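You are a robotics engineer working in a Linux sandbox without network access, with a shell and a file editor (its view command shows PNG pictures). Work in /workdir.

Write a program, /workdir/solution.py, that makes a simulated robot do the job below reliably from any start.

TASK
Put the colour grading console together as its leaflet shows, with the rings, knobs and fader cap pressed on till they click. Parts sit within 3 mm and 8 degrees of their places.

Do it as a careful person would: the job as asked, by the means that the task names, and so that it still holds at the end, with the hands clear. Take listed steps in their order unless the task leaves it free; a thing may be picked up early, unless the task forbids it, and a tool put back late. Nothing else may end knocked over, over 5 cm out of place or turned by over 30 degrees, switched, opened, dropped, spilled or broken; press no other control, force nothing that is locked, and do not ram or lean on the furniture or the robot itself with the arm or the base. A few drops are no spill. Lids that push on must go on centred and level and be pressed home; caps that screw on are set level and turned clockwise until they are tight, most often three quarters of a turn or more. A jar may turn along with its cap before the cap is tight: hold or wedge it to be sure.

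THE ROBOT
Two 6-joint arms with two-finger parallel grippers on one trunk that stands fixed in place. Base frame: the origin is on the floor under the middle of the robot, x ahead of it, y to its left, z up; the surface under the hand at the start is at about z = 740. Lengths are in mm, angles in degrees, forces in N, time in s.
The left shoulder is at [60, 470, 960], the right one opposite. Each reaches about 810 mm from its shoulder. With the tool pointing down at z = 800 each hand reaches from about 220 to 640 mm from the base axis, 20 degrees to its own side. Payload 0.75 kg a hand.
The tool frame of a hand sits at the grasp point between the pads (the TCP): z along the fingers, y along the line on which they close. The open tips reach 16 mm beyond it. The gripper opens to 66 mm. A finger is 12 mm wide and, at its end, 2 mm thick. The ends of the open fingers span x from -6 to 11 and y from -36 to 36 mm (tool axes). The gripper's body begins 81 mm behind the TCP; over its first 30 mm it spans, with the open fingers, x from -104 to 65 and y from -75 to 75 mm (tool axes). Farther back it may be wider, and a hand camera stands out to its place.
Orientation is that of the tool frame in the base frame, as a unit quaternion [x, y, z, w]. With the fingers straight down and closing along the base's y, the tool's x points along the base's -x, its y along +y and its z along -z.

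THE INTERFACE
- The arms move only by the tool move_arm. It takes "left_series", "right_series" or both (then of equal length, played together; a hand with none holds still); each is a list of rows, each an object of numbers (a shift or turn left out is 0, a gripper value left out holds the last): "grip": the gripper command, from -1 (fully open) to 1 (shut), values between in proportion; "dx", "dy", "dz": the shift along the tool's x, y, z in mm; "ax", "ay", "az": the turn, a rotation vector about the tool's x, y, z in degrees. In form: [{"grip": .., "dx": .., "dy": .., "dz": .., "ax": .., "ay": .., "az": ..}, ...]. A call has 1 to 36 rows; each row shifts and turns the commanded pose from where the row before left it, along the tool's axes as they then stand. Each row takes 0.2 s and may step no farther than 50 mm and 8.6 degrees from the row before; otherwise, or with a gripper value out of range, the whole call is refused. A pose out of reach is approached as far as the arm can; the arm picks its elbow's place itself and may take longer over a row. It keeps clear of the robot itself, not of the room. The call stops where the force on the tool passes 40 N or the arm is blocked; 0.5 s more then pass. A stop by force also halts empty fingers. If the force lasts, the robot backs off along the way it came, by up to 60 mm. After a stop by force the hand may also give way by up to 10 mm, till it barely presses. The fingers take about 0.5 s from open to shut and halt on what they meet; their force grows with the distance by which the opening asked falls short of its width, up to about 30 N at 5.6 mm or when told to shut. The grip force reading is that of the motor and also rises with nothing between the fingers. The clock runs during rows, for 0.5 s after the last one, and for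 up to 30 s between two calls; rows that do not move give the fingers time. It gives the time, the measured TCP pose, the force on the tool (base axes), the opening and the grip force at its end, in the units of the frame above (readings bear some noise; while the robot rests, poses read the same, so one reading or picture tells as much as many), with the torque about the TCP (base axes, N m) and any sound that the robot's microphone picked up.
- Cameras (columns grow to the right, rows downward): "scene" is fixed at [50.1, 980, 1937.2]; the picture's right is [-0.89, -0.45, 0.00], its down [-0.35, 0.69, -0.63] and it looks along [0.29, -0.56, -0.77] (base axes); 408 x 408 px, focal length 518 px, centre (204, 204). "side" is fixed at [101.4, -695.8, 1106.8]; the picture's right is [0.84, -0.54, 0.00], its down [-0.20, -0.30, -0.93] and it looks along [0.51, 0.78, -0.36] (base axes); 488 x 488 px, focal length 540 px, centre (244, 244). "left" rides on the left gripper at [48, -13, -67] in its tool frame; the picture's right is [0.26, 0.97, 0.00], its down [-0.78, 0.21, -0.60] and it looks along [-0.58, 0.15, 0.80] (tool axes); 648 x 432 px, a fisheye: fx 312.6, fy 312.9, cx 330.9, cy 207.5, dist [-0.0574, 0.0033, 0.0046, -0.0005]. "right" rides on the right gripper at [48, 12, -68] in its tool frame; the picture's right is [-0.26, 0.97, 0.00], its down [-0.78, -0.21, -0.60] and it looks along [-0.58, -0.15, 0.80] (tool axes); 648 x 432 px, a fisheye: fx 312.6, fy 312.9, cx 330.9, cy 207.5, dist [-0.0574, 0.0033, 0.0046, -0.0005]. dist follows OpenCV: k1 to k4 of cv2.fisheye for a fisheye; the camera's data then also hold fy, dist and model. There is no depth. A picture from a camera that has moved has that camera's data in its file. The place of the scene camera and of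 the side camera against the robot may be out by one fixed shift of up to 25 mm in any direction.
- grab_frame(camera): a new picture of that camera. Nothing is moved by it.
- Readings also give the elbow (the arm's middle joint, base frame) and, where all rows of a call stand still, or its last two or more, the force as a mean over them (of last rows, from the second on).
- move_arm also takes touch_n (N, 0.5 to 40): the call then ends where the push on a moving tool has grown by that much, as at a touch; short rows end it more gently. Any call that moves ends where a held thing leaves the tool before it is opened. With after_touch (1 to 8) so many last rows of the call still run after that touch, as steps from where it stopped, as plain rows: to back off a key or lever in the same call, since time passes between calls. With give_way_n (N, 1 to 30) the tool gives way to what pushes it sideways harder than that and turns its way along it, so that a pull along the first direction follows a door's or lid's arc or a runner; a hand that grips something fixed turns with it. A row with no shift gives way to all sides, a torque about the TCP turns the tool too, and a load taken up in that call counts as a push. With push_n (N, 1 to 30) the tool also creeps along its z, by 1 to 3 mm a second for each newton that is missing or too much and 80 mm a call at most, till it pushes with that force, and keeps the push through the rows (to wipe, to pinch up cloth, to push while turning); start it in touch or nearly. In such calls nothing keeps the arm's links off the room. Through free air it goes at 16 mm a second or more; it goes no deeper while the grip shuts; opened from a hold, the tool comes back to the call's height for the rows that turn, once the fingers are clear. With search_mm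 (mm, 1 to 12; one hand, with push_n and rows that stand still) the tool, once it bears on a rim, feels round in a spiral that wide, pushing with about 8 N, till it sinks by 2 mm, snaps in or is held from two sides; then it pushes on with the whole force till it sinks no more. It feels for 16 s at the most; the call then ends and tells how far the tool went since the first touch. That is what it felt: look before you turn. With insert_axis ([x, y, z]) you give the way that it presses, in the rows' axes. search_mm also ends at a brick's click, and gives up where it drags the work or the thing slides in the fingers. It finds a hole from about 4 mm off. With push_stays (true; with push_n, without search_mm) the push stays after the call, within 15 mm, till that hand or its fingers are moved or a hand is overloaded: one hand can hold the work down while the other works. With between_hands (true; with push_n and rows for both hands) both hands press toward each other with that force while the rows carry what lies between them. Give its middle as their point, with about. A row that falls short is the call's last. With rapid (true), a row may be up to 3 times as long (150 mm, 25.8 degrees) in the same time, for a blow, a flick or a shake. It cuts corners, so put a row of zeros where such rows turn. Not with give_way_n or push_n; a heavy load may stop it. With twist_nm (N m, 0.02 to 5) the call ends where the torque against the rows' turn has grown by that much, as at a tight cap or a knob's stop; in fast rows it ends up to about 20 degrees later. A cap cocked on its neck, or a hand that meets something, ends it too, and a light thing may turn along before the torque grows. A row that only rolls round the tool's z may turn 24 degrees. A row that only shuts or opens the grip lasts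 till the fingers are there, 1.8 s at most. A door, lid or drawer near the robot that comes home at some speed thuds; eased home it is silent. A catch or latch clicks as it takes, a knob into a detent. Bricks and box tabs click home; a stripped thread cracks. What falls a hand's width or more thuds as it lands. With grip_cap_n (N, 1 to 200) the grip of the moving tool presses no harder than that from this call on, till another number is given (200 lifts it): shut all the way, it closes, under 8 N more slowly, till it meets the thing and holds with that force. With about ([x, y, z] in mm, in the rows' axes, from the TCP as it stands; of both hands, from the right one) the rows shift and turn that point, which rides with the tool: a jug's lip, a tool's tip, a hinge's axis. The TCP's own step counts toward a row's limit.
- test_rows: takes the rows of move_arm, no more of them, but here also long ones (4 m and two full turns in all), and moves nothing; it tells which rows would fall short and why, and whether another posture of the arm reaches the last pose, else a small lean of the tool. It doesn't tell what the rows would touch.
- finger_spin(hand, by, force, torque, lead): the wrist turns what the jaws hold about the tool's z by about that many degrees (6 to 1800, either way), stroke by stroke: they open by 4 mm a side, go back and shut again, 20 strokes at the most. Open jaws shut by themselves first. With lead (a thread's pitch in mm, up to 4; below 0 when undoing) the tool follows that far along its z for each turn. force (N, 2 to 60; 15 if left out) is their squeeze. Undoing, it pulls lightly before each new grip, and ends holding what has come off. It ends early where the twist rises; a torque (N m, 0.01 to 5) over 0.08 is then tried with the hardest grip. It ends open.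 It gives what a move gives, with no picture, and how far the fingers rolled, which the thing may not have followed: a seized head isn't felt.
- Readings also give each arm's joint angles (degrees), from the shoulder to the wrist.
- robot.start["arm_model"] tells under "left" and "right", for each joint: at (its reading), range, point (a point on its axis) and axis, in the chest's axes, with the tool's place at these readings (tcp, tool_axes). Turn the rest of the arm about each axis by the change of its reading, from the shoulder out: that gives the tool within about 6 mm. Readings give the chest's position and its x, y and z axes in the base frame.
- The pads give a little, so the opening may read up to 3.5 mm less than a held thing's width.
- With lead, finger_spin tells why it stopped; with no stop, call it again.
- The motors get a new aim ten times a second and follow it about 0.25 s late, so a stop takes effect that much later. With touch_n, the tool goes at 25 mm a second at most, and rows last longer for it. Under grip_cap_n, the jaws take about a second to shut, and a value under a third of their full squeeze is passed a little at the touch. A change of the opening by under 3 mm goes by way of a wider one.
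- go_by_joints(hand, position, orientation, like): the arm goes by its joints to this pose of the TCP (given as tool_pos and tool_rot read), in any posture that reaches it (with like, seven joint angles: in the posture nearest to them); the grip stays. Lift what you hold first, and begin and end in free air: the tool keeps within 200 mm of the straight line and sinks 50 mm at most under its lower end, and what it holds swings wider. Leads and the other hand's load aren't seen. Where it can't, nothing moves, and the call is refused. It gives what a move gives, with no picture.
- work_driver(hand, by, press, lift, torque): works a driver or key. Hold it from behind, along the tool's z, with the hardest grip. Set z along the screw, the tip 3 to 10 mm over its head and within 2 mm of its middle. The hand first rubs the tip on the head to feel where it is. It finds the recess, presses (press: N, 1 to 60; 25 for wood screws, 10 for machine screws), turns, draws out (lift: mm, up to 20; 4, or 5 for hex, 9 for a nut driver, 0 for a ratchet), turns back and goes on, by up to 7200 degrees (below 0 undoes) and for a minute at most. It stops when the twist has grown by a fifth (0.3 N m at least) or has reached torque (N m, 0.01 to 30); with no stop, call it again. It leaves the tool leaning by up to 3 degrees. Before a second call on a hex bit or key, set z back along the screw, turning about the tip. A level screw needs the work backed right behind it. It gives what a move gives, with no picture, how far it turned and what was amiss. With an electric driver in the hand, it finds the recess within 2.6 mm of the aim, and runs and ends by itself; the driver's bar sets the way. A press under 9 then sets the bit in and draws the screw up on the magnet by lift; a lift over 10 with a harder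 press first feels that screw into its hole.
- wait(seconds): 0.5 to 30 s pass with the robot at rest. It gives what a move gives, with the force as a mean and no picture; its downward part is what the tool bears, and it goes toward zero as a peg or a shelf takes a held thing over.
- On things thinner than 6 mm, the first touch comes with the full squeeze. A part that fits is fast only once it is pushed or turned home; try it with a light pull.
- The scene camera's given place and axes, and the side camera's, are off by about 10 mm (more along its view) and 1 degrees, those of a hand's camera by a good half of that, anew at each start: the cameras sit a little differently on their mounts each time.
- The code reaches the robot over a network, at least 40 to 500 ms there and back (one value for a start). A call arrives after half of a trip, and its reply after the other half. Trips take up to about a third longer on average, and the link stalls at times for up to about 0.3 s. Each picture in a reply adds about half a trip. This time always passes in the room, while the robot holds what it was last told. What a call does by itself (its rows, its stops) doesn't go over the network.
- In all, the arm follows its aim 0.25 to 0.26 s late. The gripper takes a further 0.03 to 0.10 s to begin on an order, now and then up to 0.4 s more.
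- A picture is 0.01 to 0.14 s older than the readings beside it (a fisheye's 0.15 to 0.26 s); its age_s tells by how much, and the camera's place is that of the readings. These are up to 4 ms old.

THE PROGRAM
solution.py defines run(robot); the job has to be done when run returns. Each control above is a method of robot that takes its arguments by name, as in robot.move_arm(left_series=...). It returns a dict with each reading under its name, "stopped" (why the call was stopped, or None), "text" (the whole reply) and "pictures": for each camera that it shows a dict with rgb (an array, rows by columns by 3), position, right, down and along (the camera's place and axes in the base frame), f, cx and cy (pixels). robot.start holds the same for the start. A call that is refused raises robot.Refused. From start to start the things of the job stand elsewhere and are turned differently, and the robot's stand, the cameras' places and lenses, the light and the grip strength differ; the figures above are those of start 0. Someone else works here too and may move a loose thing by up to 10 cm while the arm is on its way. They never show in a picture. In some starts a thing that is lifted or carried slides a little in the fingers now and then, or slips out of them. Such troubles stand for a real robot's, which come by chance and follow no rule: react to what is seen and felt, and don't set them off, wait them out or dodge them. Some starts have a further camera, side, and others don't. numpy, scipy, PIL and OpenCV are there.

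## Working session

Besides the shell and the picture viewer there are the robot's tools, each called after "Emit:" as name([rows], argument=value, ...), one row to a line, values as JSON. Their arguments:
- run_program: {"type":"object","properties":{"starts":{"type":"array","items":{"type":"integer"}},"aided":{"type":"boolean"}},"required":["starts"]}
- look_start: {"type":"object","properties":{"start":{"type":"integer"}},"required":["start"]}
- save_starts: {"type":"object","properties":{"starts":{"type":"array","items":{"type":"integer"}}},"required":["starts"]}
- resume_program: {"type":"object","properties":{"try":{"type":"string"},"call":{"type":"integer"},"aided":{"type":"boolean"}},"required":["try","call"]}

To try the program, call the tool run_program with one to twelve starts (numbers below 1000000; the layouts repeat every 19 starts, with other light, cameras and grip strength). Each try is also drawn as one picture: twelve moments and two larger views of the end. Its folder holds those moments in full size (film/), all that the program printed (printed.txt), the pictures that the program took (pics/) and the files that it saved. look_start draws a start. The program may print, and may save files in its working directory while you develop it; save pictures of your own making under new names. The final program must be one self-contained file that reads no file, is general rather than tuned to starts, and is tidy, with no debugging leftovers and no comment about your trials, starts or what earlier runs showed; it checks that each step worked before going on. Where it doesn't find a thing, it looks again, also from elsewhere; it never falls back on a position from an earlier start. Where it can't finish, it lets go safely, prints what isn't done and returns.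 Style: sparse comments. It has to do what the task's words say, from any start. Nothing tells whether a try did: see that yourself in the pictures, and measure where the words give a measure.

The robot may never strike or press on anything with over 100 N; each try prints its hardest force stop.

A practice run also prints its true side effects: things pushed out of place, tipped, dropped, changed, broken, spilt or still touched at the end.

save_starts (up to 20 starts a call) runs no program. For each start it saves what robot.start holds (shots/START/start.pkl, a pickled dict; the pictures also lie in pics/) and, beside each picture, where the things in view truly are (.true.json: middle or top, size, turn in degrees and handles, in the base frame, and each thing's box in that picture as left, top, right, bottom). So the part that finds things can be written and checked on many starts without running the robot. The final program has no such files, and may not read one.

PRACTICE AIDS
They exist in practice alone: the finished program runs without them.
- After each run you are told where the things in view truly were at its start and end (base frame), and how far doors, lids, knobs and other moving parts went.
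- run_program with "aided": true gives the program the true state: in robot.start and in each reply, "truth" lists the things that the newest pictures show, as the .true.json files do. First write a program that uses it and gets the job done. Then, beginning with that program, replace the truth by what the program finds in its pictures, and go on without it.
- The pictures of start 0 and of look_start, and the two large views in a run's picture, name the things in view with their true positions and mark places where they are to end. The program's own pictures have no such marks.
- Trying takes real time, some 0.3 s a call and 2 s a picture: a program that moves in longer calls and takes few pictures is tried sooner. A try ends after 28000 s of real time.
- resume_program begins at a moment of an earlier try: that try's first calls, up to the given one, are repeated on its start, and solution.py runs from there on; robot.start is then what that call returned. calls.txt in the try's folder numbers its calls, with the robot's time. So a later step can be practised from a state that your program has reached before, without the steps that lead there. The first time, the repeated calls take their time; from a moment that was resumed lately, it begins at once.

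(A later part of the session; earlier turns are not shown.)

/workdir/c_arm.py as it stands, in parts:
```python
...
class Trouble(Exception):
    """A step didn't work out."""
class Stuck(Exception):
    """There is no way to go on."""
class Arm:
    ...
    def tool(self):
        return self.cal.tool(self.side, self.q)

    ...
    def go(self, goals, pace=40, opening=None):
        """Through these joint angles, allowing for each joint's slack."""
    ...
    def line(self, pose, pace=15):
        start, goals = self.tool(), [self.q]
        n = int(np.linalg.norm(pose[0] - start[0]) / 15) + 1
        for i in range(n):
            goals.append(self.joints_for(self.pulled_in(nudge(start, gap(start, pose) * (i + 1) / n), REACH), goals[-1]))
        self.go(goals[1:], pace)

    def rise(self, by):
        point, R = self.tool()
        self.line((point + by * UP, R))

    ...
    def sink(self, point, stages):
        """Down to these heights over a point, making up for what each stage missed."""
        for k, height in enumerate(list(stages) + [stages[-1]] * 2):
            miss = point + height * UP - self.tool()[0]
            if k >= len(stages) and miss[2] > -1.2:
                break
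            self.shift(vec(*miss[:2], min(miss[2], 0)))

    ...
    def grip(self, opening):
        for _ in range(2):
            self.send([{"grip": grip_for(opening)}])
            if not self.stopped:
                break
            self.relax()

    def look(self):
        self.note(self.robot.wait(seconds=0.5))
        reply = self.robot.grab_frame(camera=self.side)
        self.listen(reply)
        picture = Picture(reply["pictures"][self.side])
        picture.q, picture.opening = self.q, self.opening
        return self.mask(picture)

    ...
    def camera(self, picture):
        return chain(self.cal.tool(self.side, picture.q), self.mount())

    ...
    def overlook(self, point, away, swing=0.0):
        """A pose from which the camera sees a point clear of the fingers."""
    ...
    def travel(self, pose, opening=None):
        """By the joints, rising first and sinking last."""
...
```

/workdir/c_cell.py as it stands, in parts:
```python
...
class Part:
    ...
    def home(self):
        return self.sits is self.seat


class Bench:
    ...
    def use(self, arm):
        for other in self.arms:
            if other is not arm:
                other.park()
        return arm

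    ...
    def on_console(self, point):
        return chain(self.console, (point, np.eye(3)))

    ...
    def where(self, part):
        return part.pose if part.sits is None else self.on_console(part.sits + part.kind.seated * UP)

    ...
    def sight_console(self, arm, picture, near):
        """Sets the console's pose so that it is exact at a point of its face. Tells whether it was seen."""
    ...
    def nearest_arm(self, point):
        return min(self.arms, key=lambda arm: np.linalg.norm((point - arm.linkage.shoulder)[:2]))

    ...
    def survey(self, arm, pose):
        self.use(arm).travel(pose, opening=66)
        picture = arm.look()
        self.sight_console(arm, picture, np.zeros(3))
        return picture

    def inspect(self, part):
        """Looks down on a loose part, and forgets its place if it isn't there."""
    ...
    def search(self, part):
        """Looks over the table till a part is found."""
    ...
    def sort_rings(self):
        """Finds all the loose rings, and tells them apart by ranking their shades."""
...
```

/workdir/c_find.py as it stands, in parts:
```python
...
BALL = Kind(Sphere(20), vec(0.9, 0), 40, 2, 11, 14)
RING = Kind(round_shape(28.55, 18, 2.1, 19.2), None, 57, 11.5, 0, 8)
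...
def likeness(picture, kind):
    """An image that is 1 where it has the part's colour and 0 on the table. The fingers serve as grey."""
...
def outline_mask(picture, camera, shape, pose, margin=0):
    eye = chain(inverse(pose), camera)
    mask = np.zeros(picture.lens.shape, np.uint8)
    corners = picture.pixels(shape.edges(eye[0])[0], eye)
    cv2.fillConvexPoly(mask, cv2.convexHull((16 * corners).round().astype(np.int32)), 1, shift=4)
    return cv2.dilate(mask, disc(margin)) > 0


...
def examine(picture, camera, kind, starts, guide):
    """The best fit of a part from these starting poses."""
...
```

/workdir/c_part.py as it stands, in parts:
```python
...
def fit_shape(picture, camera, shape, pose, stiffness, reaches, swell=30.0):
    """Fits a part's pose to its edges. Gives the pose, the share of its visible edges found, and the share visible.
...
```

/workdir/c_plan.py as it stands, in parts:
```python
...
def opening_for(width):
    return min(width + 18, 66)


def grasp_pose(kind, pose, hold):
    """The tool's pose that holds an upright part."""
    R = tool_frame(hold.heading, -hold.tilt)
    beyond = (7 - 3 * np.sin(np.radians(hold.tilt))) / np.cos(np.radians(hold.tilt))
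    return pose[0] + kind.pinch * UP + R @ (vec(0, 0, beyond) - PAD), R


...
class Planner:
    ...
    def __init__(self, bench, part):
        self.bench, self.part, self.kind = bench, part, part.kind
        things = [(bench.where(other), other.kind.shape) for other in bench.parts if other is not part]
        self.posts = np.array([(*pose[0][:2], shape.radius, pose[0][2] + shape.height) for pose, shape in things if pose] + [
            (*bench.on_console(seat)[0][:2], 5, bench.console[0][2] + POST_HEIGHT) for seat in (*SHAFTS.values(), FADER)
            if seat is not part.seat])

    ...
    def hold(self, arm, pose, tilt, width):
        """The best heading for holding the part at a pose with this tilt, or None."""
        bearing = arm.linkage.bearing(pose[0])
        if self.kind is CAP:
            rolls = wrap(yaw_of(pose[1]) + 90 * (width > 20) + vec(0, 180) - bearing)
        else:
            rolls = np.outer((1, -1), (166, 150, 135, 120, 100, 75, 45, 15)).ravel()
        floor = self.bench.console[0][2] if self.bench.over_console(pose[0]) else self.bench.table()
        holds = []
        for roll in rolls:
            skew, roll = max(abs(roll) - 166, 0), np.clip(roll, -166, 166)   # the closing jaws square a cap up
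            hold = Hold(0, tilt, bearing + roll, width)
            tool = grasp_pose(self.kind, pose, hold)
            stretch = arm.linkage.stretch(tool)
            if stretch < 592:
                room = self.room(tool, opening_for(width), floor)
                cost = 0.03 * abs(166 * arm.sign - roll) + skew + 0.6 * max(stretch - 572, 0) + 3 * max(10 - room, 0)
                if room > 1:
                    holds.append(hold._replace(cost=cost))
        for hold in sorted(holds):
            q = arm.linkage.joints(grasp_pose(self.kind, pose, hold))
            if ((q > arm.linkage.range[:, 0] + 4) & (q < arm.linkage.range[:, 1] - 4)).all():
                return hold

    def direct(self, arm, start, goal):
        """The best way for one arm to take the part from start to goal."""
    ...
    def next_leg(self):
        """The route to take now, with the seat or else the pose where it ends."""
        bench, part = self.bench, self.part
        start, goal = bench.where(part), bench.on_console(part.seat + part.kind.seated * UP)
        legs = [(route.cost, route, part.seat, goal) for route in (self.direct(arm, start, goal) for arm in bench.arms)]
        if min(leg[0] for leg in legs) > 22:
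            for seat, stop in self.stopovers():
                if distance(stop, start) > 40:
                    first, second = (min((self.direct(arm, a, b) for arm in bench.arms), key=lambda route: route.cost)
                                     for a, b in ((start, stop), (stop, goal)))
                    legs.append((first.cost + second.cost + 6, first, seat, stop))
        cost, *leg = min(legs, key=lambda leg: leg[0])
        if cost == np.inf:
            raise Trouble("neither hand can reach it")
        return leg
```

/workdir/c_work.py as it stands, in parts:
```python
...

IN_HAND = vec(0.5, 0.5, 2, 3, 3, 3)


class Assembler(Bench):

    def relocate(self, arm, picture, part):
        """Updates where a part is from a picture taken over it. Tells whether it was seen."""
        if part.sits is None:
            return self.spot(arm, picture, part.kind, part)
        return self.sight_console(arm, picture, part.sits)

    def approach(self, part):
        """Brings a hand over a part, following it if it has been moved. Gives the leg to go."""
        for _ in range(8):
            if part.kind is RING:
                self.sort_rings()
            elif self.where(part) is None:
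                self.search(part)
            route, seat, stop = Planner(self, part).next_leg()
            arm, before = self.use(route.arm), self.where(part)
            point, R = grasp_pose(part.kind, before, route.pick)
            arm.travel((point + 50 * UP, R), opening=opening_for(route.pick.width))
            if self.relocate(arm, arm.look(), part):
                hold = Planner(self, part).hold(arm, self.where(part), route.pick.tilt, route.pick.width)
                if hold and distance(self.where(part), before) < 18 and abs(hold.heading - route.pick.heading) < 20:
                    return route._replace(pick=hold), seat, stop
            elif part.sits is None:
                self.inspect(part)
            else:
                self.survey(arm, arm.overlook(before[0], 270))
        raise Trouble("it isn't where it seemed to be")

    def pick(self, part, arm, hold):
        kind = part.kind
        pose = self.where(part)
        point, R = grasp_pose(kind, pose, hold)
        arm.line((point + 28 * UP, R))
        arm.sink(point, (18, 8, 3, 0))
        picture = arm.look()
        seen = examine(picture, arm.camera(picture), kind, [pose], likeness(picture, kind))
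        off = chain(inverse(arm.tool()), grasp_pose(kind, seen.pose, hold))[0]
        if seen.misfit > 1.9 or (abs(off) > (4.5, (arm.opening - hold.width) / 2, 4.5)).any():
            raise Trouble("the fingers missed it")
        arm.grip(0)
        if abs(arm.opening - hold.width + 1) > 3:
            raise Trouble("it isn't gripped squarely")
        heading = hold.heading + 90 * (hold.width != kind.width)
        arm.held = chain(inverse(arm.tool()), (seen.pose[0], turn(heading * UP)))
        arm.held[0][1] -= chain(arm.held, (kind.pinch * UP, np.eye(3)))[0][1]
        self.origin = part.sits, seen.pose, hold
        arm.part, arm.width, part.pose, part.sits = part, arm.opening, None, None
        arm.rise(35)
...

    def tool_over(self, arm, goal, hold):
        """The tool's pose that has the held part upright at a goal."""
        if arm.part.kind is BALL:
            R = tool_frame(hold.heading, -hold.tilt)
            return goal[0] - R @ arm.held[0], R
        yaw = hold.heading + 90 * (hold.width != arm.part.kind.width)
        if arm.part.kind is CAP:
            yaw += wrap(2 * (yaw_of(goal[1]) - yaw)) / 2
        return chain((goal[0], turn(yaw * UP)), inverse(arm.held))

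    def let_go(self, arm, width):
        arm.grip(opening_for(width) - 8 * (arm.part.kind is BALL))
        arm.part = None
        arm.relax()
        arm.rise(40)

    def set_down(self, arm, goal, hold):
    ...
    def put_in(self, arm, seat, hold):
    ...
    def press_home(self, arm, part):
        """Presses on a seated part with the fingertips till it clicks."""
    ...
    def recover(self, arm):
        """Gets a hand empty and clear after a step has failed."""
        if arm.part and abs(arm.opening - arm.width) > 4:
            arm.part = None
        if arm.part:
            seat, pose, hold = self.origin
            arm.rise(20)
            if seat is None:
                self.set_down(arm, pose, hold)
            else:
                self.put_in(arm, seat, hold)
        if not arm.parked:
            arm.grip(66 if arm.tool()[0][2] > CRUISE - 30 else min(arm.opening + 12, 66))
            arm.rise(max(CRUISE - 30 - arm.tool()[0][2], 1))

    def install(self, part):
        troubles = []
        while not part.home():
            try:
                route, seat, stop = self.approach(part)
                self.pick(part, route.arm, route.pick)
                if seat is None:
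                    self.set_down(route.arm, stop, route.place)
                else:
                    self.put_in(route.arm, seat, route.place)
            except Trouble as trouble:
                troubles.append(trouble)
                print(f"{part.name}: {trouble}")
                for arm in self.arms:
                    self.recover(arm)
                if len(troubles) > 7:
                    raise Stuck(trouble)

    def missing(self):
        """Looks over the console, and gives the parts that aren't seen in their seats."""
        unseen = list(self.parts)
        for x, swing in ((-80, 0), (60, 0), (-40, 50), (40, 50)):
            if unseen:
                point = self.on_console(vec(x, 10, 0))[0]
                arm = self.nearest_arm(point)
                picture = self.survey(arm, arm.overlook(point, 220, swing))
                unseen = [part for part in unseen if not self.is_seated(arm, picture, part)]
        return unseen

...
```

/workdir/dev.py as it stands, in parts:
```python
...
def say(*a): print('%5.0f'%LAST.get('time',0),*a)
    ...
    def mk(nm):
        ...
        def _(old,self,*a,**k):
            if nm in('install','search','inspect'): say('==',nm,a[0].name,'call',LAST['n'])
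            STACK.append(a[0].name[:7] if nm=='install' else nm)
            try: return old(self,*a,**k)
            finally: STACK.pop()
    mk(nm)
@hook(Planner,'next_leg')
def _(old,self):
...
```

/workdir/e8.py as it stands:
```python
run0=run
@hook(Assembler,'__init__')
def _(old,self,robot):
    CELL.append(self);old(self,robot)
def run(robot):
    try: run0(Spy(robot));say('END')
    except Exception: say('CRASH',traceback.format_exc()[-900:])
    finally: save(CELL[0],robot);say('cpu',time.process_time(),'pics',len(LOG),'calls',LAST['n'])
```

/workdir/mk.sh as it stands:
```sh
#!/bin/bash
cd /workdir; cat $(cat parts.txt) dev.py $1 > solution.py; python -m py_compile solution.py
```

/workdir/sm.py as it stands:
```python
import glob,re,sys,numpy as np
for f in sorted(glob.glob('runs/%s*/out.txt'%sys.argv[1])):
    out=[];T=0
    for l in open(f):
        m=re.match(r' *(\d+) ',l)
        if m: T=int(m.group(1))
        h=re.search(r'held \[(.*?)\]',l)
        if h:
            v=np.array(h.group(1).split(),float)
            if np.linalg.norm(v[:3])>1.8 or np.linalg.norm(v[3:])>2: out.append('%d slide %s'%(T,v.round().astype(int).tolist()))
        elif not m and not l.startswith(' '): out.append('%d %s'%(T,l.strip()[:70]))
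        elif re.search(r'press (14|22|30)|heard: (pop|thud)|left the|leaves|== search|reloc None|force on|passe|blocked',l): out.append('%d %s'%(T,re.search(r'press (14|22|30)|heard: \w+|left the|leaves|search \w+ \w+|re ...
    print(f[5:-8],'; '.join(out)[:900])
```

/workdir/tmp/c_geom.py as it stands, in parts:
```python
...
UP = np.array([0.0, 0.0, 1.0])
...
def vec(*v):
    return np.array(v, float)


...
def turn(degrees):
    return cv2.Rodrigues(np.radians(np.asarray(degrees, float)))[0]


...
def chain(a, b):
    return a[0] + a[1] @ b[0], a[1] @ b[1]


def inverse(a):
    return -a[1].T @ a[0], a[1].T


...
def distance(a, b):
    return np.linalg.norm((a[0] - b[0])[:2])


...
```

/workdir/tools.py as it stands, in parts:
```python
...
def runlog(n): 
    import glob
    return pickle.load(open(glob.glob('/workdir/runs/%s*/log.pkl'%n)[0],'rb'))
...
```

```bash
cd /workdir && python - <<'E'
s=open('c_work.py').read()
def rep(a,b):
    global s
    assert s.count(a)==1,a
    s=s.replace(a,b)
rep(s[s.index("    def approach(self, part):"):s.index("    def tool_over(")],'''    def approach(self, part):
        """Brings a hand over a part, following it if it has been moved. Gives the leg to go."""
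        confirmed = False
        for _ in range(8):
            if part.kind is RING:
                self.sort_rings()
            elif self.where(part) is None:
                self.search(part)
            planner, before = Planner(self, part), self.where(part)
            leg = planner.next_leg()
            if leg:
                route, seat, stop = leg
                arm = self.use(route.arm)
                point, R = grasp_pose(part.kind, before, route.pick)
                arm.travel((point + 50 * UP, R), opening=opening_for(route.pick.width))
                if self.relocate(arm, arm.look(), part) or confirmed:
                    hold = Planner(self, part).hold(arm, self.where(part), route.pick.tilt, route.pick.width)
                    if hold and distance(self.where(part), before) < 18 and abs(hold.heading - route.pick.heading) < 20:
                        return route._replace(pick=hold), seat, stop
                    confirmed = False
                    continue
            elif not planner.reaches_seat():
                self.draw_nearer(part.seat)
                continue
            if part.sits is None:
                self.inspect(part)
                confirmed = part.pose is not None and distance(part.pose, before) < 5
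            else:
                arm = self.nearest_arm(before[0])
                self.survey(arm, arm.overlook(before[0], 270))
        raise Trouble("no hand gets to it")

    def draw_nearer(self, seat):
        """Slides the console a little towards the robot, by the ring that is nearest to a seat."""
        rings = [part for part in self.parts if part.kind is RING and part.home()]
        if not rings or self.drawn > 50:
            raise Stuck("the console is out of reach")
        self.drawn += 20
        ring = min(rings, key=lambda ring: np.linalg.norm(ring.seat - seat))
        _, arm, hold, _ = self.approach(ring)[0]
        self.grasp(ring, arm, hold)
        point, R = arm.tool()
        arm.clicked = True
        arm.line((point - vec(20, 0, 0), R), 4)
        self.let_go(arm, hold.width)
        self.sight_console(arm, arm.look(), ring.seat)
        self.press_home(arm, ring)

    def grasp(self, part, arm, hold):
        """Lowers the fingers round a part and shuts them. Gives the part's pose."""
        kind, pose = part.kind, self.where(part)
        point, R = grasp_pose(kind, pose, hold)
        arm.line((point + 28 * UP, R))
        arm.sink(point, (18, 8, 3, 0))
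        picture = arm.look()
        seen = examine(picture, arm.camera(picture), kind, [pose], likeness(picture, kind))
        off = chain(inverse(arm.tool()), grasp_pose(kind, seen.pose, hold))[0]
        if seen.misfit > 1.9 or (abs(off) > (4.5, (arm.opening - hold.width) / 2, 4.5)).any():
            raise Trouble("the fingers missed it")
        arm.grip(0)
        if abs(arm.opening - hold.width + 1) > 3:
            raise Trouble("it isn't gripped squarely")
        return seen.pose

    def pick(self, part, arm, hold):
        kind, pose = part.kind, self.grasp(part, arm, hold)
        heading = hold.heading + 90 * (hold.width != kind.width)
        arm.held = chain(inverse(arm.tool()), (pose[0], turn(heading * UP)))
        arm.held[0][1] -= chain(arm.held, (kind.pinch * UP, np.eye(3)))[0][1]
        self.origin = part.sits, pose, hold
        arm.part, arm.width, part.pose, part.sits = part, arm.opening, None, None
        arm.rise(35)
        self.check_hold(arm, arm.look())

    def check_hold(self, arm, picture):
        """Measures how the part sits in the fingers, and masks it in the picture."""
        if arm.lost():
            raise Trouble("it slipped out of the fingers")
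        shape, mount = arm.part.kind.shape, arm.mount()
        held, share, _ = fit_shape(picture, mount, shape, arm.held, IN_HAND, (5, 3, 2, 2))
        if share < 0.3:
            fits = [fit_shape(picture, mount, shape, (arm.held[0] + slide, arm.held[1]), IN_HAND / 4, (14, 9, 5, 3, 2, 2))
                    for slide in SLIDES]
            held = max([(held, 0.5)] + fits, key=lambda fit: fit[1])[0]
        arm.held = held
        picture.free = picture.free & ~outline_mask(picture, mount, shape, held, 5)

''')
rep("IN_HAND = vec(0.5, 0.5, 2, 3, 3, 3)\n","IN_HAND = vec(0.5, 0.5, 2, 3, 3, 3)   # how stiffly a held part's pose is tied to the last\nSLIDES = [vec(0, 0, 0), vec(0, 0, 4), vec(3, 0, 2), vec(-3, 0, 2)]\n")
rep('''class Assembler(Bench):

''','''class Assembler(Bench):

    def __init__(self, robot):
        super().__init__(robot)
        self.origin = None   # the seat, pose and hold from which the held part was taken
        self.drawn = 0.0     # how far the console has been drawn nearer

''')
rep("arm.grip(opening_for(width) - 8 * (arm.part.kind is BALL))","arm.grip(opening_for(width) - 8 * (width == BALL.width))")
rep("        if arm.part and abs(arm.opening - arm.width) > 4:\n","        if arm.part and arm.lost():\n")
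rep(s[s.index("    def install(self, part):"):s.index("    def missing(self):")],'''    def install(self, part):
        troubles, muddled = 0, False
        while muddled or not part.home():
            try:
                if muddled:
                    for arm in self.arms:
                        self.recover(arm)
                    muddled = False
                    continue
                route, seat, stop = self.approach(part)
                self.pick(part, route.arm, route.pick)
                if seat is None:
                    self.set_down(route.arm, stop, route.place)
                else:
                    self.put_in(route.arm, seat, route.place)
            except Trouble as trouble:
                print(f"{part.name}: {trouble}")
                troubles, muddled = troubles + 1, True
                if troubles > 7:
                    raise Stuck(f"the {part.name} can't be put in")

''')
open('c_work.py','w').write(s)
s=open('c_plan.py').read()
rep('''        cost, *leg = min(legs, key=lambda leg: leg[0])
        if cost == np.inf:
            raise Trouble("neither hand can reach it")
        return leg
''','''        cost, *leg = min(legs, key=lambda leg: leg[0])
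        return leg if cost < np.inf else None

    def reaches_seat(self):
        return any(self.direct(arm, self.goal, self.goal).pick for arm in self.bench.arms)
''')
rep('''        """The route to take now, with the seat or else the pose where it ends."""
        bench, part = self.bench, self.part
        start, goal = bench.where(part), bench.on_console(part.seat + part.kind.seated * UP)
''','''        """The route to take now, with the seat or else the pose where it ends; None if there is no way."""
        bench, part = self.bench, self.part
        start, goal = bench.where(part), self.goal
''')
rep('''        self.bench, self.part, self.kind = bench, part, part.kind
''','''        self.bench, self.part, self.kind = bench, part, part.kind
        self.goal = bench.on_console(part.seat + part.kind.seated * UP)
''')
rep("(166, 150, 135, 120, 100, 75, 45, 15)","(166, 158, 150, 135, 120, 100, 75, 45, 15)")
open('c_plan.py','w').write(s)
s=open('c_arm.py').read()
rep('''    def look(self):''','''    def lost(self):
        """Whether the fingers have closed or been parted since they took hold."""
        return abs(self.opening - self.width) > 4

    def look(self):''')
open('c_arm.py','w').write(s)
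s=open('e8.py').read()+'' 
d=open('dev.py').read()
print('next_leg' in d,'next_leg' in s)
E
grep -n "next_leg" -A3 dev.py e8.py | cut -c1-200; grep -n "STACK\[-1\]=='pick'" dev.py e8.py | cut -c1-80; grep -n "for nm in" dev.py e8.py | cut -c1-200
```

```text
True False
dev.py:45:@hook(Planner,'next_leg')
dev.py-46-def _(old,self):
dev.py-47-    t=time.process_time();r,seat,stop=leg=old(self);say('leg',r.arm.side,'cost %.0f tilt %d w %d'%(r.cost,r.pick.tilt,r.pick.width),'head %.0f %.0f'%(r.pick.heading,r.place.heading),self.ben
dev.py-48-@hook(Assembler,'relocate')
dev.py:55:    if STACK[-1]=='pick': LOG[p.n]['seen']=r.pose;say('#%d bottom'%p.n
dev.py:36:for nm in ('calibrate','search','inspect','missing','approach','pick','set_down','line_up','put_in','press_home','recover','install'):
```

```bash
cd /workdir && python - <<'E'
d=open('dev.py').read()
d=d.replace("t=time.process_time();r,seat,stop=leg=old(self);say(","t=time.process_time();leg=old(self)\n    if leg is None: say('leg none');return\n    r,seat,stop=leg;say(")
d=d.replace("if STACK[-1]=='pick':","if STACK[-1]=='grasp':").replace("'approach','pick',","'approach','pick','grasp','draw_nearer',")
d=d.replace("if nm in('install','search','inspect'): say('==',nm,a[0].name,'call',LAST['n'])","if nm in('install','search','inspect','draw_nearer'): say('==',nm,getattr(a[0],'name',''),'call',LAST['n'])")
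open('dev.py','w').write(d)
E
sed -i 's/== search|reloc None|force on|passe|blocked/== search|== draw|reloc None|force on|passe|blocked/; s/search \\w+ \\w+|reloc None/search \\w+ \\w+|draw|reloc None/' sm.py; cat $(cat parts.txt) > tmp/final.py; python chk.py tmp/final.py; ./mk.sh e8.py; cat > t_a.py <<'E'
from t_l import *
L=runlog('015_start126');B=bench(L)
p=B.parts[6];Pl=Planner(B,p);print(Pl.next_leg(),Pl.reaches_seat())
r=B.parts[3];print(Planner(B,r).next_leg()[0][2:])
E
python t_a.py
```

```text
undefined {}
unused ['run'] []
attrs? []
long []
None False
(Hold(cost=0.8798270514786282, tilt=29, heading=-123.124637833649, width=57), Hold(cost=0.8798270514786282, tilt=29, heading=-123.124637833649, width=57))
```

Emit:
run_program(starts=[112,126,131,132,133,134,135,136,137,138,139,140])

```text
start 112: the program ran to its end; ended at 302 s after 263 calls; force stops 0; side effects: none; picture: runs/016_start112/film.png
truly, at the start (base frame, mm): grading console case middle [503.0, -95.0, 763.0], turned -86.0 degrees; trackball middle [421.0, 109.0, 765.0], turned -85.0 degrees; trackball middle [491.0, 115.0, 765.0], turned -85.0 degrees; trackball middle [561.0, 120.0, 765.0], turned -85.0 degrees; black trackball ring middle [672.0, -313.0, 749.0], turned 67.0 degrees; grey trackball ring middle [357.0, -313.0, 749.0], turned 122.0 degrees; white trackball ring middle [514.0, -305.0, 749.0], turned 69.0 degrees; red trim knob middle [525.0, 202.0, 749.0], turned 91.0 degrees; green trim knob middle [614.0, 182.0, 749.0], turned 78.0 degrees; blue trim knob middle [439.0, 215.0, 749.0], turned 114.0 degrees; yellow fader cap middle [610.0, 229.0, 749.0], turned -14.0 degrees; ball rest middle [491.0, 115.0, 744.0], turned -85.0 degrees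; brass thumb nut middle [440.0, -475.0, 747.0], turned 90.0 degrees; brass thumb nut middle [500.0, -475.0, 747.0], turned 90.0 degrees; red film gate middle [575.0, -468.0, 760.0], turned -5.0 degrees; white guide roller middle [433.0, -540.0, 752.0], turned -90.0 degrees
truly, at the end (base frame, mm): grading console case middle [503.0, -95.0, 763.0], turned -86.0 degrees; trackball middle [480.0, -192.0, 783.0], turned -110.0 degrees; trackball middle [473.0, -98.0, 783.0], turned -102.0 degrees; trackball middle [466.0, -2.0, 783.0], turned -98.0 degrees; black trackball ring middle [672.0, -313.0, 749.0], turned 67.0 degrees; grey trackball ring middle [357.0, -313.0, 749.0], turned 122.0 degrees; white trackball ring middle [514.0, -305.0, 749.0], turned 69.0 degrees; red trim knob middle [525.0, 202.0, 749.0], turned 91.0 degrees; green trim knob middle [614.0, 182.0, 749.0], turned 78.0 degrees; blue trim knob middle [439.0, 215.0, 749.0], turned 114.0 degrees; yellow fader cap middle [610.0, 229.0, 749.0], turned -14.0 degrees; white guide roller middle [433.0, -540.0, 752.0], turned -90.0 degrees; brass thumb nut middle [440.0, -475.0, 747.0], turned 90.0 degrees; white guide roller middle [491.0, -540.0, 752.0], turned -90.0 degrees; brass thumb nut middle [500.0, -475.0, 747.0], turned 90.0 degrees; steel sprocket middle [556.0, -540.0, 752.0], turned -65.0 degrees

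start 126: the program ran to its end; ended at 544 s after 469 calls; force stops 0; side effects: none; picture: runs/016_start126/film.png
truly, at the start (base frame, mm): grading console case middle [488.0, -106.0, 763.0], turned -94.0 degrees; trackball middle [531.0, 129.0, 765.0], turned -99.0 degrees; trackball middle [600.0, 118.0, 765.0], turned -99.0 degrees; trackball middle [669.0, 107.0, 765.0], turned -99.0 degrees; black trackball ring middle [676.0, -240.0, 749.0], turned 95.0 degrees; grey trackball ring middle [326.0, -256.0, 749.0], turned 85.0 degrees; white trackball ring middle [585.0, -328.0, 749.0], turned 110.0 degrees; red trim knob middle [439.0, 228.0, 749.0], turned 72.0 degrees; green trim knob middle [540.0, 236.0, 749.0], turned 112.0 degrees; blue trim knob middle [413.0, 95.0, 749.0], turned 67.0 degrees; yellow fader cap middle [620.0, 224.0, 749.0], turned -30.0 degrees; ball rest middle [600.0, 118.0, 744.0], turned -99.0 degrees; brass thumb nut middle [440.0, -475.0, 747.0], turned 90.0 degrees
truly, at the end (base frame, mm): grading console case middle [488.0, -106.0, 763.0], turned -94.0 degrees; trackball middle [451.0, -199.0, 783.0], turned -124.0 degrees; trackball middle [458.0, -104.0, 783.0], turned -120.0 degrees; trackball middle [465.0, -9.0, 783.0], turned -118.0 degrees; black trackball ring middle [465.0, -9.0, 781.0], turned 124.0 degrees; grey trackball ring middle [458.0, -104.0, 781.0], turned 89.0 degrees; white trackball ring middle [452.0, -199.0, 781.0], turned 130.0 degrees; red trim knob middle [548.0, 8.0, 784.0], turned 61.0 degrees; green trim knob middle [545.0, -40.0, 784.0], turned 61.0 degrees; blue trim knob middle [541.0, -88.0, 784.0], turned 48.0 degrees; yellow fader cap middle [533.0,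 -217.0, 784.0], turned -95.0 degrees; white guide roller middle [433.0, -540.0, 752.0], turned -90.0 degrees; brass thumb nut middle [440.0, -475.0, 747.0], turned 90.0 degrees; white guide roller middle [491.0, -540.0, 752.0], turned -90.0 degrees; brass thumb nut middle [500.0, -475.0, 747.0], turned 90.0 degrees; steel sprocket middle [556.0, -540.0, 752.0], turned -65.0 degrees

start 131: the program ran to its end; ended at 654 s after 479 calls; force stops 0; side effects: none; picture: runs/016_start131/film.png
truly, at the start (base frame, mm): grading console case middle [503.0, -95.0, 763.0], turned -86.0 degrees; trackball middle [421.0, 109.0, 765.0], turned -85.0 degrees; trackball middle [491.0, 114.0, 765.0], turned -85.0 degrees; trackball middle [561.0, 120.0, 765.0], turned -85.0 degrees; black trackball ring middle [672.0, -313.0, 749.0], turned 67.0 degrees; grey trackball ring middle [357.0, -313.0, 749.0], turned 122.0 degrees; white trackball ring middle [514.0, -306.0, 749.0], turned 69.0 degrees; red trim knob middle [525.0, 201.0, 749.0], turned 91.0 degrees; green trim knob middle [614.0, 181.0, 749.0], turned 78.0 degrees; blue trim knob middle [439.0, 215.0, 749.0], turned 114.0 degrees; yellow fader cap middle [610.0, 229.0, 749.0], turned -14.0 degrees; ball rest middle [491.0, 114.0, 744.0], turned -85.0 degrees
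truly, at the end (base frame, mm): grading console case middle [503.0, -95.0, 763.0], turned -86.0 degrees; trackball middle [480.0, -192.0, 783.0], turned -113.0 degrees; trackball middle [474.0, -98.0, 783.0], turned -98.0 degrees; trackball middle [468.0, -2.0, 783.0], turned -98.0 degrees; black trackball ring middle [467.0, -3.0, 781.0], turned 102.0 degrees; grey trackball ring middle [474.0, -97.0, 781.0], turned 136.0 degrees; white trackball ring middle [480.0, -192.0, 781.0], turned 83.0 degrees; red trim knob middle [547.0, 26.0, 784.0], turned 78.0 degrees; green trim knob middle [551.0, -22.0, 784.0], turned 38.0 degrees; blue trim knob middle [554.0, -70.0, 784.0], turned 68.0 degrees; yellow fader cap middle [563.0, -200.0, 784.0], turned -86.0 degrees; brass thumb nut middle [440.0, -475.0, 747.0], turned 90.0 degrees; white guide roller middle [433.0, -540.0, 752.0], turned -90.0 degrees; white guide roller middle [491.0, -540.0, 752.0], turned -90.0 degrees; brass thumb nut middle [500.0, -475.0, 747.0], turned 90.0 degrees; steel sprocket middle [556.0, -540.0, 752.0], turned -65.0 degrees

start 132: the program ran to its end; ended at 663 s after 496 calls; force stops 0; side effects: none; picture: runs/016_start132/film.png
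truly, at the start (base frame, mm): grading console case middle [553.0, -90.0, 763.0], turned -93.0 degrees; trackball middle [445.0, 120.0, 765.0], turned -90.0 degrees; trackball middle [515.0, 120.0, 765.0], turned -90.0 degrees; trackball middle [585.0, 120.0, 765.0], turned -90.0 degrees; black trackball ring middle [619.0, -326.0, 749.0], turned 121.0 degrees; grey trackball ring middle [374.0, -216.0, 749.0], turned 60.0 degrees; white trackball ring middle [518.0, -345.0, 749.0], turned 106.0 degrees; red trim knob middle [382.0, 102.0, 749.0], turned 64.0 degrees; green trim knob middle [632.0, 177.0, 749.0], turned 62.0 degrees; blue trim knob middle [456.0, 193.0, 749.0], turned 108.0 degrees; yellow fader cap middle [529.0, 232.0, 749.0], turned -19.0 degrees; brass thumb nut middle [440.0, -475.0, 747.0], turned 90.0 degrees; ball rest middle [515.0, 120.0, 744.0], turned -90.0 degrees; brass thumb nut middle [500.0, -475.0, 747.0], turned 90.0 degrees; red film gate middle [575.0, -468.0, 760.0], turned -5.0 degrees; white guide roller middle [433.0, -540.0, 752.0], turned -90.0 degrees
truly, at the end (base frame, mm): grading console case middle [553.0, -89.0, 763.0], turned -93.0 degrees; trackball middle [517.0, -182.0, 783.0], turned -114.0 degrees; trackball middle [523.0, -88.0, 783.0], turned -105.0 degrees; trackball middle [528.0, 7.0, 783.0], turned -100.0 degrees; black trackball ring middle [528.0, 7.0, 781.0], turned 152.0 degrees; grey trackball ring middle [523.0, -88.0, 781.0], turned 60.0 degrees; white trackball ring middle [518.0, -183.0, 781.0], turned 122.0 degrees; red trim knob middle [611.0, 26.0, 784.0], turned 74.0 degrees; green trim knob middle [609.0, -22.0, 784.0], turned 8.0 degrees; blue trim knob middle [606.0, -70.0, 784.0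], turned 64.0 degrees; yellow fader cap middle [599.0, -200.0, 784.0], turned 87.0 degrees; white guide roller middle [433.0, -540.0, 752.0], turned -90.0 degrees; brass thumb nut middle [440.0, -475.0, 747.0], turned 90.0 degrees; white guide roller middle [491.0, -540.0, 752.0], turned -90.0 degrees; brass thumb nut middle [500.0, -475.0, 747.0], turned 90.0 degrees; steel sprocket middle [556.0, -540.0, 752.0], turned -65.0 degrees

start 133: the program ran to its end; ended at 564 s after 487 calls; force stops 0; side effects: none; picture: runs/016_start133/film.png
truly, at the start (base frame, mm): grading console case middle [488.0, -100.0, 763.0], turned -84.0 degrees; trackball middle [504.0, 117.0, 765.0], turned -93.0 degrees; trackball middle [574.0, 113.0, 765.0], turned -93.0 degrees; trackball middle [644.0, 110.0, 765.0], turned -93.0 degrees; black trackball ring middle [636.0, -288.0, 749.0], turned 94.0 degrees; grey trackball ring middle [399.0, -315.0, 749.0], turned 110.0 degrees; white trackball ring middle [539.0, -308.0, 749.0], turned 102.0 degrees; red trim knob middle [434.0, 145.0, 749.0], turned 115.0 degrees; green trim knob middle [571.0, 234.0, 749.0], turned 87.0 degrees; blue trim knob middle [523.0, 242.0, 749.0], turned 87.0 degrees; yellow fader cap middle [658.0, 182.0, 749.0], turned 6.0 degrees; brass thumb nut middle [440.0, -475.0, 747.0], turned 90.0 degrees; brass thumb nut middle [500.0, -475.0, 747.0], turned 90.0 degrees; red film gate middle [575.0, -468.0, 760.0], turned -5.0 degrees; white guide roller middle [433.0, -540.0, 752.0], turned -90.0 degrees
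truly, at the end (base frame, mm): grading console case middle [488.0, -100.0, 763.0], turned -84.0 degrees; trackball middle [468.0, -198.0, 783.0], turned -120.0 degrees; trackball middle [458.0, -103.0, 783.0], turned -112.0 degrees; trackball middle [448.0, -9.0, 783.0], turned -108.0 degrees; black trackball ring middle [448.0, -9.0, 781.0], turned 126.0 degrees; grey trackball ring middle [458.0, -103.0, 781.0], turned 127.0 degrees; white trackball ring middle [468.0, -198.0, 781.0], turned 117.0 degrees; red trim knob middle [527.0, 23.0, 784.0], turned 111.0 degrees; green trim knob middle [532.0, -25.0, 784.0], turned 31.0 degrees; blue trim knob middle [537.0, -73.0, 784.0], turned 28.0 degrees; yellow fader cap middle [551.0, -202.0, 784.0], turned -84.0 degrees; white guide roller middle [433.0, -540.0, 752.0], turned -90.0 degrees; brass thumb nut middle [440.0, -475.0, 747.0], turned 90.0 degrees; white guide roller middle [491.0, -540.0, 752.0], turned -90.0 degrees; brass thumb nut middle [500.0, -475.0, 747.0], turned 90.0 degrees; steel sprocket middle [556.0, -540.0, 752.0], turned -65.0 degrees

start 134: the program ran to its end; ended at 590 s after 490 calls; force stops 0; side effects: none; picture: runs/016_start134/film.png
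truly, at the start (base frame, mm): grading console case middle [481.0, -88.0, 763.0], turned -100.0 degrees; trackball middle [388.0, 125.0, 765.0], turned -92.0 degrees; trackball middle [458.0, 122.0, 765.0], turned -92.0 degrees; trackball middle [528.0, 120.0, 765.0], turned -92.0 degrees; black trackball ring middle [624.0, -304.0, 749.0], turned 98.0 degrees; grey trackball ring middle [412.0, -320.0, 749.0], turned 111.0 degrees; white trackball ring middle [544.0, -337.0, 749.0], turned 88.0 degrees; red trim knob middle [527.0, 234.0, 749.0], turned 53.0 degrees; green trim knob middle [622.0, 129.0, 749.0], turned 106.0 degrees; blue trim knob middle [445.0, 199.0, 749.0], turned 87.0 degrees; yellow fader cap middle [690.0, 153.0, 749.0], turned -23.0 degrees; brass thumb nut middle [440.0, -475.0, 747.0], turned 90.0 degrees; brass thumb nut middle [500.0, -475.0, 747.0], turned 90.0 degrees; red film gate middle [575.0, -468.0, 760.0], turned -5.0 degrees; white guide roller middle [433.0, -540.0, 752.0], turned -90.0 degrees; white guide roller middle [491.0, -540.0, 752.0], turned -90.0 degrees
truly, at the end (base frame, mm): grading console case middle [481.0, -88.0, 763.0], turned -100.0 degrees; trackball middle [451.0, -82.0, 783.0], turned -97.0 degrees; trackball middle [468.0, 11.0, 783.0], turned -100.0 degrees; trackball middle [434.0, -176.0, 783.0], turned -114.0 degrees; black trackball ring middle [468.0, 11.0, 781.0], turned 130.0 degrees; grey trackball ring middle [451.0, -82.0, 781.0], turned 132.0 degrees; white trackball ring middle [434.0, -176.0, 781.0], turned 110.0 degrees; red trim knob middle [553.0, 19.0, 784.0], turned 38.0 degrees; green trim knob middle [544.0, -28.0, 784.0], turned 63.0 degrees; blue trim knob middle [536.0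, -76.0, 784.0], turned 42.0 degrees; yellow fader cap middle [512.0, -203.0, 784.0], turned -101.0 degrees; white guide roller middle [433.0, -540.0, 752.0], turned -90.0 degrees; brass thumb nut middle [440.0, -475.0, 747.0], turned 90.0 degrees; white guide roller middle [491.0, -540.0, 752.0], turned -90.0 degrees; brass thumb nut middle [500.0, -475.0, 747.0], turned 90.0 degrees; steel sprocket middle [556.0, -540.0, 752.0], turned -65.0 degrees

start 135: the program ran to its end; ended at 692 s after 472 calls; force stops 0; side effects: none; picture: runs/016_start135/film.png
truly, at the start (base frame, mm): grading console case middle [537.0, -79.0, 763.0], turned -92.0 degrees; trackball middle [398.0, 132.0, 765.0], turned -89.0 degrees; trackball middle [468.0, 133.0, 765.0], turned -89.0 degrees; trackball middle [538.0, 134.0, 765.0], turned -89.0 degrees; black trackball ring middle [644.0, -349.0, 749.0], turned 88.0 degrees; grey trackball ring middle [309.0, -248.0, 749.0], turned 75.0 degrees; white trackball ring middle [397.0, -307.0, 749.0], turned 81.0 degrees; red trim knob middle [495.0, 191.0, 749.0], turned 96.0 degrees; green trim knob middle [562.0, 200.0, 749.0], turned 92.0 degrees; blue trim knob middle [440.0, 192.0, 749.0], turned 70.0 degrees; yellow fader cap middle [536.0, 242.0, 749.0], turned -4.0 degrees; ball rest middle [468.0, 133.0, 744.0], turned -89.0 degrees
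truly, at the end (base frame, mm): grading console case middle [537.0, -79.0, 763.0], turned -92.0 degrees; trackball middle [504.0, -173.0, 783.0], turned -121.0 degrees; trackball middle [508.0, -78.0, 783.0], turned -100.0 degrees; trackball middle [511.0, 17.0, 783.0], turned -98.0 degrees; black trackball ring middle [511.0, 17.0, 781.0], turned 123.0 degrees; grey trackball ring middle [507.0, -78.0, 781.0], turned 77.0 degrees; white trackball ring middle [504.0, -173.0, 781.0], turned 89.0 degrees; red trim knob middle [594.0, 37.0, 784.0], turned 90.0 degrees; green trim knob middle [592.0, -11.0, 784.0], turned 58.0 degrees; blue trim knob middle [590.0, -59.0, 784.0], turned 26.0 degrees; yellow fader cap middle [586.0, -189.0, 784.0], turned 87.0 degrees; brass thumb nut middle [440.0, -475.0, 747.0], turned 90.0 degrees; white guide roller middle [433.0, -540.0, 752.0], turned -90.0 degrees; white guide roller middle [491.0, -540.0, 752.0], turned -90.0 degrees; brass thumb nut middle [500.0, -475.0, 747.0], turned 90.0 degrees; steel sprocket middle [556.0, -540.0, 752.0], turned -65.0 degrees

start 136: the program ran to its end; ended at 695 s after 469 calls; force stops 0; side effects: none; picture: runs/016_start136/film.png
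truly, at the start (base frame, mm): grading console case middle [547.0, -92.0, 763.0], turned -80.0 degrees; trackball middle [437.0, 131.0, 765.0], turned -95.0 degrees; trackball middle [507.0, 126.0, 765.0], turned -95.0 degrees; trackball middle [576.0, 120.0, 765.0], turned -95.0 degrees; black trackball ring middle [621.0, -339.0, 749.0], turned 79.0 degrees; grey trackball ring middle [332.0, -270.0, 749.0], turned 97.0 degrees; white trackball ring middle [486.0, -343.0, 749.0], turned 104.0 degrees; red trim knob middle [643.0, 198.0, 749.0], turned 125.0 degrees; green trim knob middle [577.0, 202.0, 749.0], turned 77.0 degrees; blue trim knob middle [358.0, 103.0, 749.0], turned 94.0 degrees; yellow fader cap middle [529.0, 231.0, 749.0], turned 2.0 degrees
truly, at the end (base frame, mm): grading console case middle [547.0, -92.0, 763.0], turned -80.0 degrees; trackball middle [534.0, -191.0, 783.0], turned -126.0 degrees; trackball middle [518.0, -97.0, 783.0], turned -111.0 degrees; trackball middle [502.0, -4.0, 783.0], turned -105.0 degrees; black trackball ring middle [502.0, -4.0, 781.0], turned 112.0 degrees; grey trackball ring middle [518.0, -97.0, 781.0], turned 101.0 degrees; white trackball ring middle [534.0, -191.0, 781.0], turned 118.0 degrees; red trim knob middle [579.0, 33.0, 784.0], turned 109.0 degrees; green trim knob middle [587.0, -15.0, 784.0], turned 28.0 degrees; blue trim knob middle [595.0, -62.0, 784.0], turned 68.0 degrees; yellow fader cap middle [617.0, -190.0, 784.0], turned -81.0 degrees; white guide roller middle [433.0, -540.0, 752.0], turned -90.0 degrees; brass thumb nut middle [440.0, -475.0, 747.0], turned 90.0 degrees; white guide roller middle [491.0, -540.0, 752.0], turned -90.0 degrees; brass thumb nut middle [500.0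, -475.0, 747.0], turned 90.0 degrees; steel sprocket middle [556.0, -540.0, 752.0], turned -65.0 degrees

start 137: the program ran to its end; ended at 590 s after 472 calls; force stops 0; side effects: none; picture: runs/016_start137/film.png
truly, at the start (base frame, mm): grading console case middle [505.0, -86.0, 763.0], turned -78.0 degrees; trackball middle [465.0, 128.0, 765.0], turned -91.0 degrees; trackball middle [535.0, 127.0, 765.0], turned -91.0 degrees; trackball middle [605.0, 126.0, 765.0], turned -91.0 degrees; black trackball ring middle [688.0, -298.0, 749.0], turned 106.0 degrees; grey trackball ring middle [411.0, -319.0, 749.0], turned 110.0 degrees; white trackball ring middle [549.0, -346.0, 749.0], turned 69.0 degrees; red trim knob middle [559.0, 233.0, 749.0], turned 103.0 degrees; green trim knob middle [515.0, 211.0, 749.0], turned 75.0 degrees; blue trim knob middle [438.0, 232.0, 749.0], turned 110.0 degrees; yellow fader cap middle [621.0, 200.0, 749.0], turned 22.0 degrees; ball rest middle [535.0, 127.0, 744.0], turned -91.0 degrees; brass thumb nut middle [440.0, -475.0, 747.0], turned 90.0 degrees; brass thumb nut middle [500.0, -475.0, 747.0], turned 90.0 degrees; red film gate middle [575.0, -468.0, 760.0], turned -5.0 degrees; white guide roller middle [433.0, -540.0, 752.0], turned -90.0 degrees
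truly, at the end (base frame, mm): grading console case middle [505.0, -86.0, 763.0], turned -78.0 degrees; trackball middle [495.0, -185.0, 783.0], turned -118.0 degrees; trackball middle [476.0, -92.0, 783.0], turned -109.0 degrees; trackball middle [456.0, 1.0, 783.0], turned -108.0 degrees; black trackball ring middle [456.0, 1.0, 781.0], turned 141.0 degrees; grey trackball ring middle [476.0, -92.0, 781.0], turned 130.0 degrees; white trackball ring middle [495.0, -185.0, 781.0], turned 88.0 degrees; red trim knob middle [532.0, 40.0, 784.0], turned 132.0 degrees; green trim knob middle [542.0, -7.0, 784.0], turned 60.0 degrees; blue trim knob middle [552.0, -54.0, 784.0], turned 66.0 degrees; yellow fader cap middle [578.0, -181.0, 784.0], turned -79.0 degrees; white guide roller middle [433.0, -540.0, 752.0], turned -90.0 degrees; brass thumb nut middle [440.0, -475.0, 747.0], turned 90.0 degrees; white guide roller middle [491.0, -540.0, 752.0], turned -90.0 degrees; brass thumb nut middle [500.0, -475.0, 747.0], turned 90.0 degrees; steel sprocket middle [556.0, -540.0, 752.0], turned -65.0 degrees

start 138: the program ran to its end; ended at 645 s after 519 calls; force stops 0; side effects: none; picture: runs/016_start138/film.png
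truly, at the start (base frame, mm): grading console case middle [504.0, -76.0, 763.0], turned -88.0 degrees; trackball middle [457.0, 127.0, 765.0], turned -88.0 degrees; trackball middle [527.0, 130.0, 765.0], turned -88.0 degrees; trackball middle [597.0, 133.0, 765.0], turned -88.0 degrees; black trackball ring middle [634.0, -309.0, 749.0], turned 70.0 degrees; grey trackball ring middle [446.0, -344.0, 749.0], turned 84.0 degrees; white trackball ring middle [546.0, -346.0, 749.0], turned 97.0 degrees; red trim knob middle [472.0, 226.0, 749.0], turned 86.0 degrees; green trim knob middle [520.0, 203.0, 749.0], turned 68.0 degrees; blue trim knob middle [432.0, 197.0, 749.0], turned 79.0 degrees; yellow fader cap middle [622.0, 220.0, 749.0], turned 1.0 degrees; ball rest middle [527.0, 130.0, 744.0], turned -88.0 degrees; brass thumb nut middle [440.0, -475.0, 747.0], turned 90.0 degrees
truly, at the end (base frame, mm): grading console case middle [504.0, -76.0, 763.0], turned -88.0 degrees; trackball middle [477.0, -172.0, 783.0], turned -111.0 degrees; trackball middle [474.0, -77.0, 783.0], turned -105.0 degrees; trackball middle [471.0, 18.0, 783.0], turned -103.0 degrees; black trackball ring middle [470.0, 18.0, 781.0], turned 108.0 degrees; grey trackball ring middle [474.0, -77.0, 781.0], turned 111.0 degrees; white trackball ring middle [477.0, -172.0, 781.0], turned 118.0 degrees; red trim knob middle [552.0, 44.0, 784.0], turned 75.0 degrees; green trim knob middle [553.0, -4.0, 784.0], turned 23.0 degrees; blue trim knob middle [555.0, -52.0, 784.0], turned 39.0 degrees; yellow fader cap middle [559.0, -182.0, 784.0], turned -88.0 degrees; brass thumb nut middle [440.0, -475.0, 747.0], turned 90.0 degrees; white guide roller middle [433.0, -540.0,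 752.0], turned -90.0 degrees; white guide roller middle [491.0, -540.0, 752.0], turned -90.0 degrees; brass thumb nut middle [500.0, -475.0, 747.0], turned 90.0 degrees; steel sprocket middle [556.0, -540.0, 752.0], turned -65.0 degrees

start 139: the program ran to its end; ended at 597 s after 437 calls; force stops 0; side effects: none; picture: runs/016_start139/film.png
truly, at the start (base frame, mm): grading console case middle [518.0, -43.0, 763.0], turned -74.0 degrees; trackball middle [506.0, 175.0, 765.0], turned -90.0 degrees; trackball middle [576.0, 175.0, 765.0], turned -90.0 degrees; trackball middle [646.0, 175.0, 765.0], turned -90.0 degrees; black trackball ring middle [685.0, -282.0, 749.0], turned 89.0 degrees; grey trackball ring middle [449.0, -280.0, 749.0], turned 79.0 degrees; white trackball ring middle [584.0, -285.0, 749.0], turned 117.0 degrees; red trim knob middle [429.0, 233.0, 749.0], turned 122.0 degrees; green trim knob middle [628.0, 284.0, 749.0], turned 110.0 degrees; blue trim knob middle [494.0, 269.0, 749.0], turned 66.0 degrees; yellow fader cap middle [550.0, 278.0, 749.0], turned 2.0 degrees; brass thumb nut middle [490.0, -425.0, 747.0], turned 90.0 degrees
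truly, at the end (base frame, mm): grading console case middle [518.0, -43.0, 763.0], turned -74.0 degrees; trackball middle [515.0, -143.0, 783.0], turned -120.0 degrees; trackball middle [489.0, -52.0, 783.0], turned -106.0 degrees; trackball middle [462.0, 40.0, 783.0], turned -113.0 degrees; black trackball ring middle [462.0, 39.0, 781.0], turned 125.0 degrees; grey trackball ring middle [489.0, -52.0, 781.0], turned 98.0 degrees; white trackball ring middle [515.0, -143.0, 781.0], turned 134.0 degrees; red trim knob middle [534.0, 84.0, 784.0], turned 112.0 degrees; green trim knob middle [548.0, 38.0, 784.0], turned 86.0 degrees; blue trim knob middle [561.0, -8.0, 784.0], turned 46.0 degrees; yellow fader cap middle [598.0, -133.0, 784.0], turned -73.0 degrees; white guide roller middle [483.0, -490.0, 752.0], turned -90.0 degrees; brass thumb nut middle [490.0, -425.0, 747.0], turned 90.0 degrees; white guide roller middle [541.0, -490.0, 752.0], turned -90.0 degrees; brass thumb nut middle [550.0, -425.0, 747.0], turned 90.0 degrees; steel sprocket middle [606.0, -490.0, 752.0], turned -65.0 degrees

start 140: the program ran to its end; ended at 1074 s after 832 calls; force stops 1, the hardest at 40 N; side effects: none; picture: runs/016_start140/film.png
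truly, at the start (base frame, mm): grading console case middle [532.0, -95.0, 763.0], turned -104.0 degrees; trackball middle [462.0, 126.0, 765.0], turned -90.0 degrees; trackball middle [532.0, 126.0, 765.0], turned -90.0 degrees; trackball middle [602.0, 127.0, 765.0], turned -90.0 degrees; black trackball ring middle [629.0, -332.0, 749.0], turned 99.0 degrees; grey trackball ring middle [326.0, -291.0, 749.0], turned 113.0 degrees; white trackball ring middle [497.0, -321.0, 749.0], turned 78.0 degrees; red trim knob middle [383.0, 117.0, 749.0], turned 60.0 degrees; green trim knob middle [663.0, 161.0, 749.0], turned 72.0 degrees; blue trim knob middle [414.0, 198.0, 749.0], turned 108.0 degrees; yellow fader cap middle [616.0, 240.0, 749.0], turned -42.0 degrees; ball rest middle [532.0, 126.0, 744.0], turned -90.0 degrees
truly, at the end (base frame, mm): grading console case middle [532.0, -95.0, 763.0], turned -104.0 degrees; trackball middle [480.0, -180.0, 783.0], turned -116.0 degrees; trackball middle [503.0, -87.0, 783.0], turned -104.0 degrees; trackball middle [526.0, 5.0, 783.0], turned -102.0 degrees; black trackball ring middle [525.0, 5.0, 781.0], turned 131.0 degrees; grey trackball ring middle [503.0, -87.0, 781.0], turned 120.0 degrees; white trackball ring middle [481.0, -180.0, 781.0], turned 93.0 degrees; red trim knob middle [611.0, 8.0, 784.0], turned 67.0 degrees; green trim knob middle [599.0, -39.0, 784.0], turned 19.0 degrees; blue trim knob middle [588.0, -85.0, 784.0], turned 64.0 degrees; yellow fader cap middle [557.0, -212.0, 784.0], turned -104.0 degrees; brass thumb nut middle [440.0, -475.0, 747.0], turned 90.0 degrees; white guide roller middle [433.0, -540.0, 752.0], turned -90.0 degrees; white guide roller middle [491.0,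 -540.0, 752.0], turned -90.0 degrees; brass thumb nut middle [500.0, -475.0, 747.0], turned 90.0 degrees; steel sprocket middle [556.0, -540.0, 752.0], turned -65.0 degrees
```

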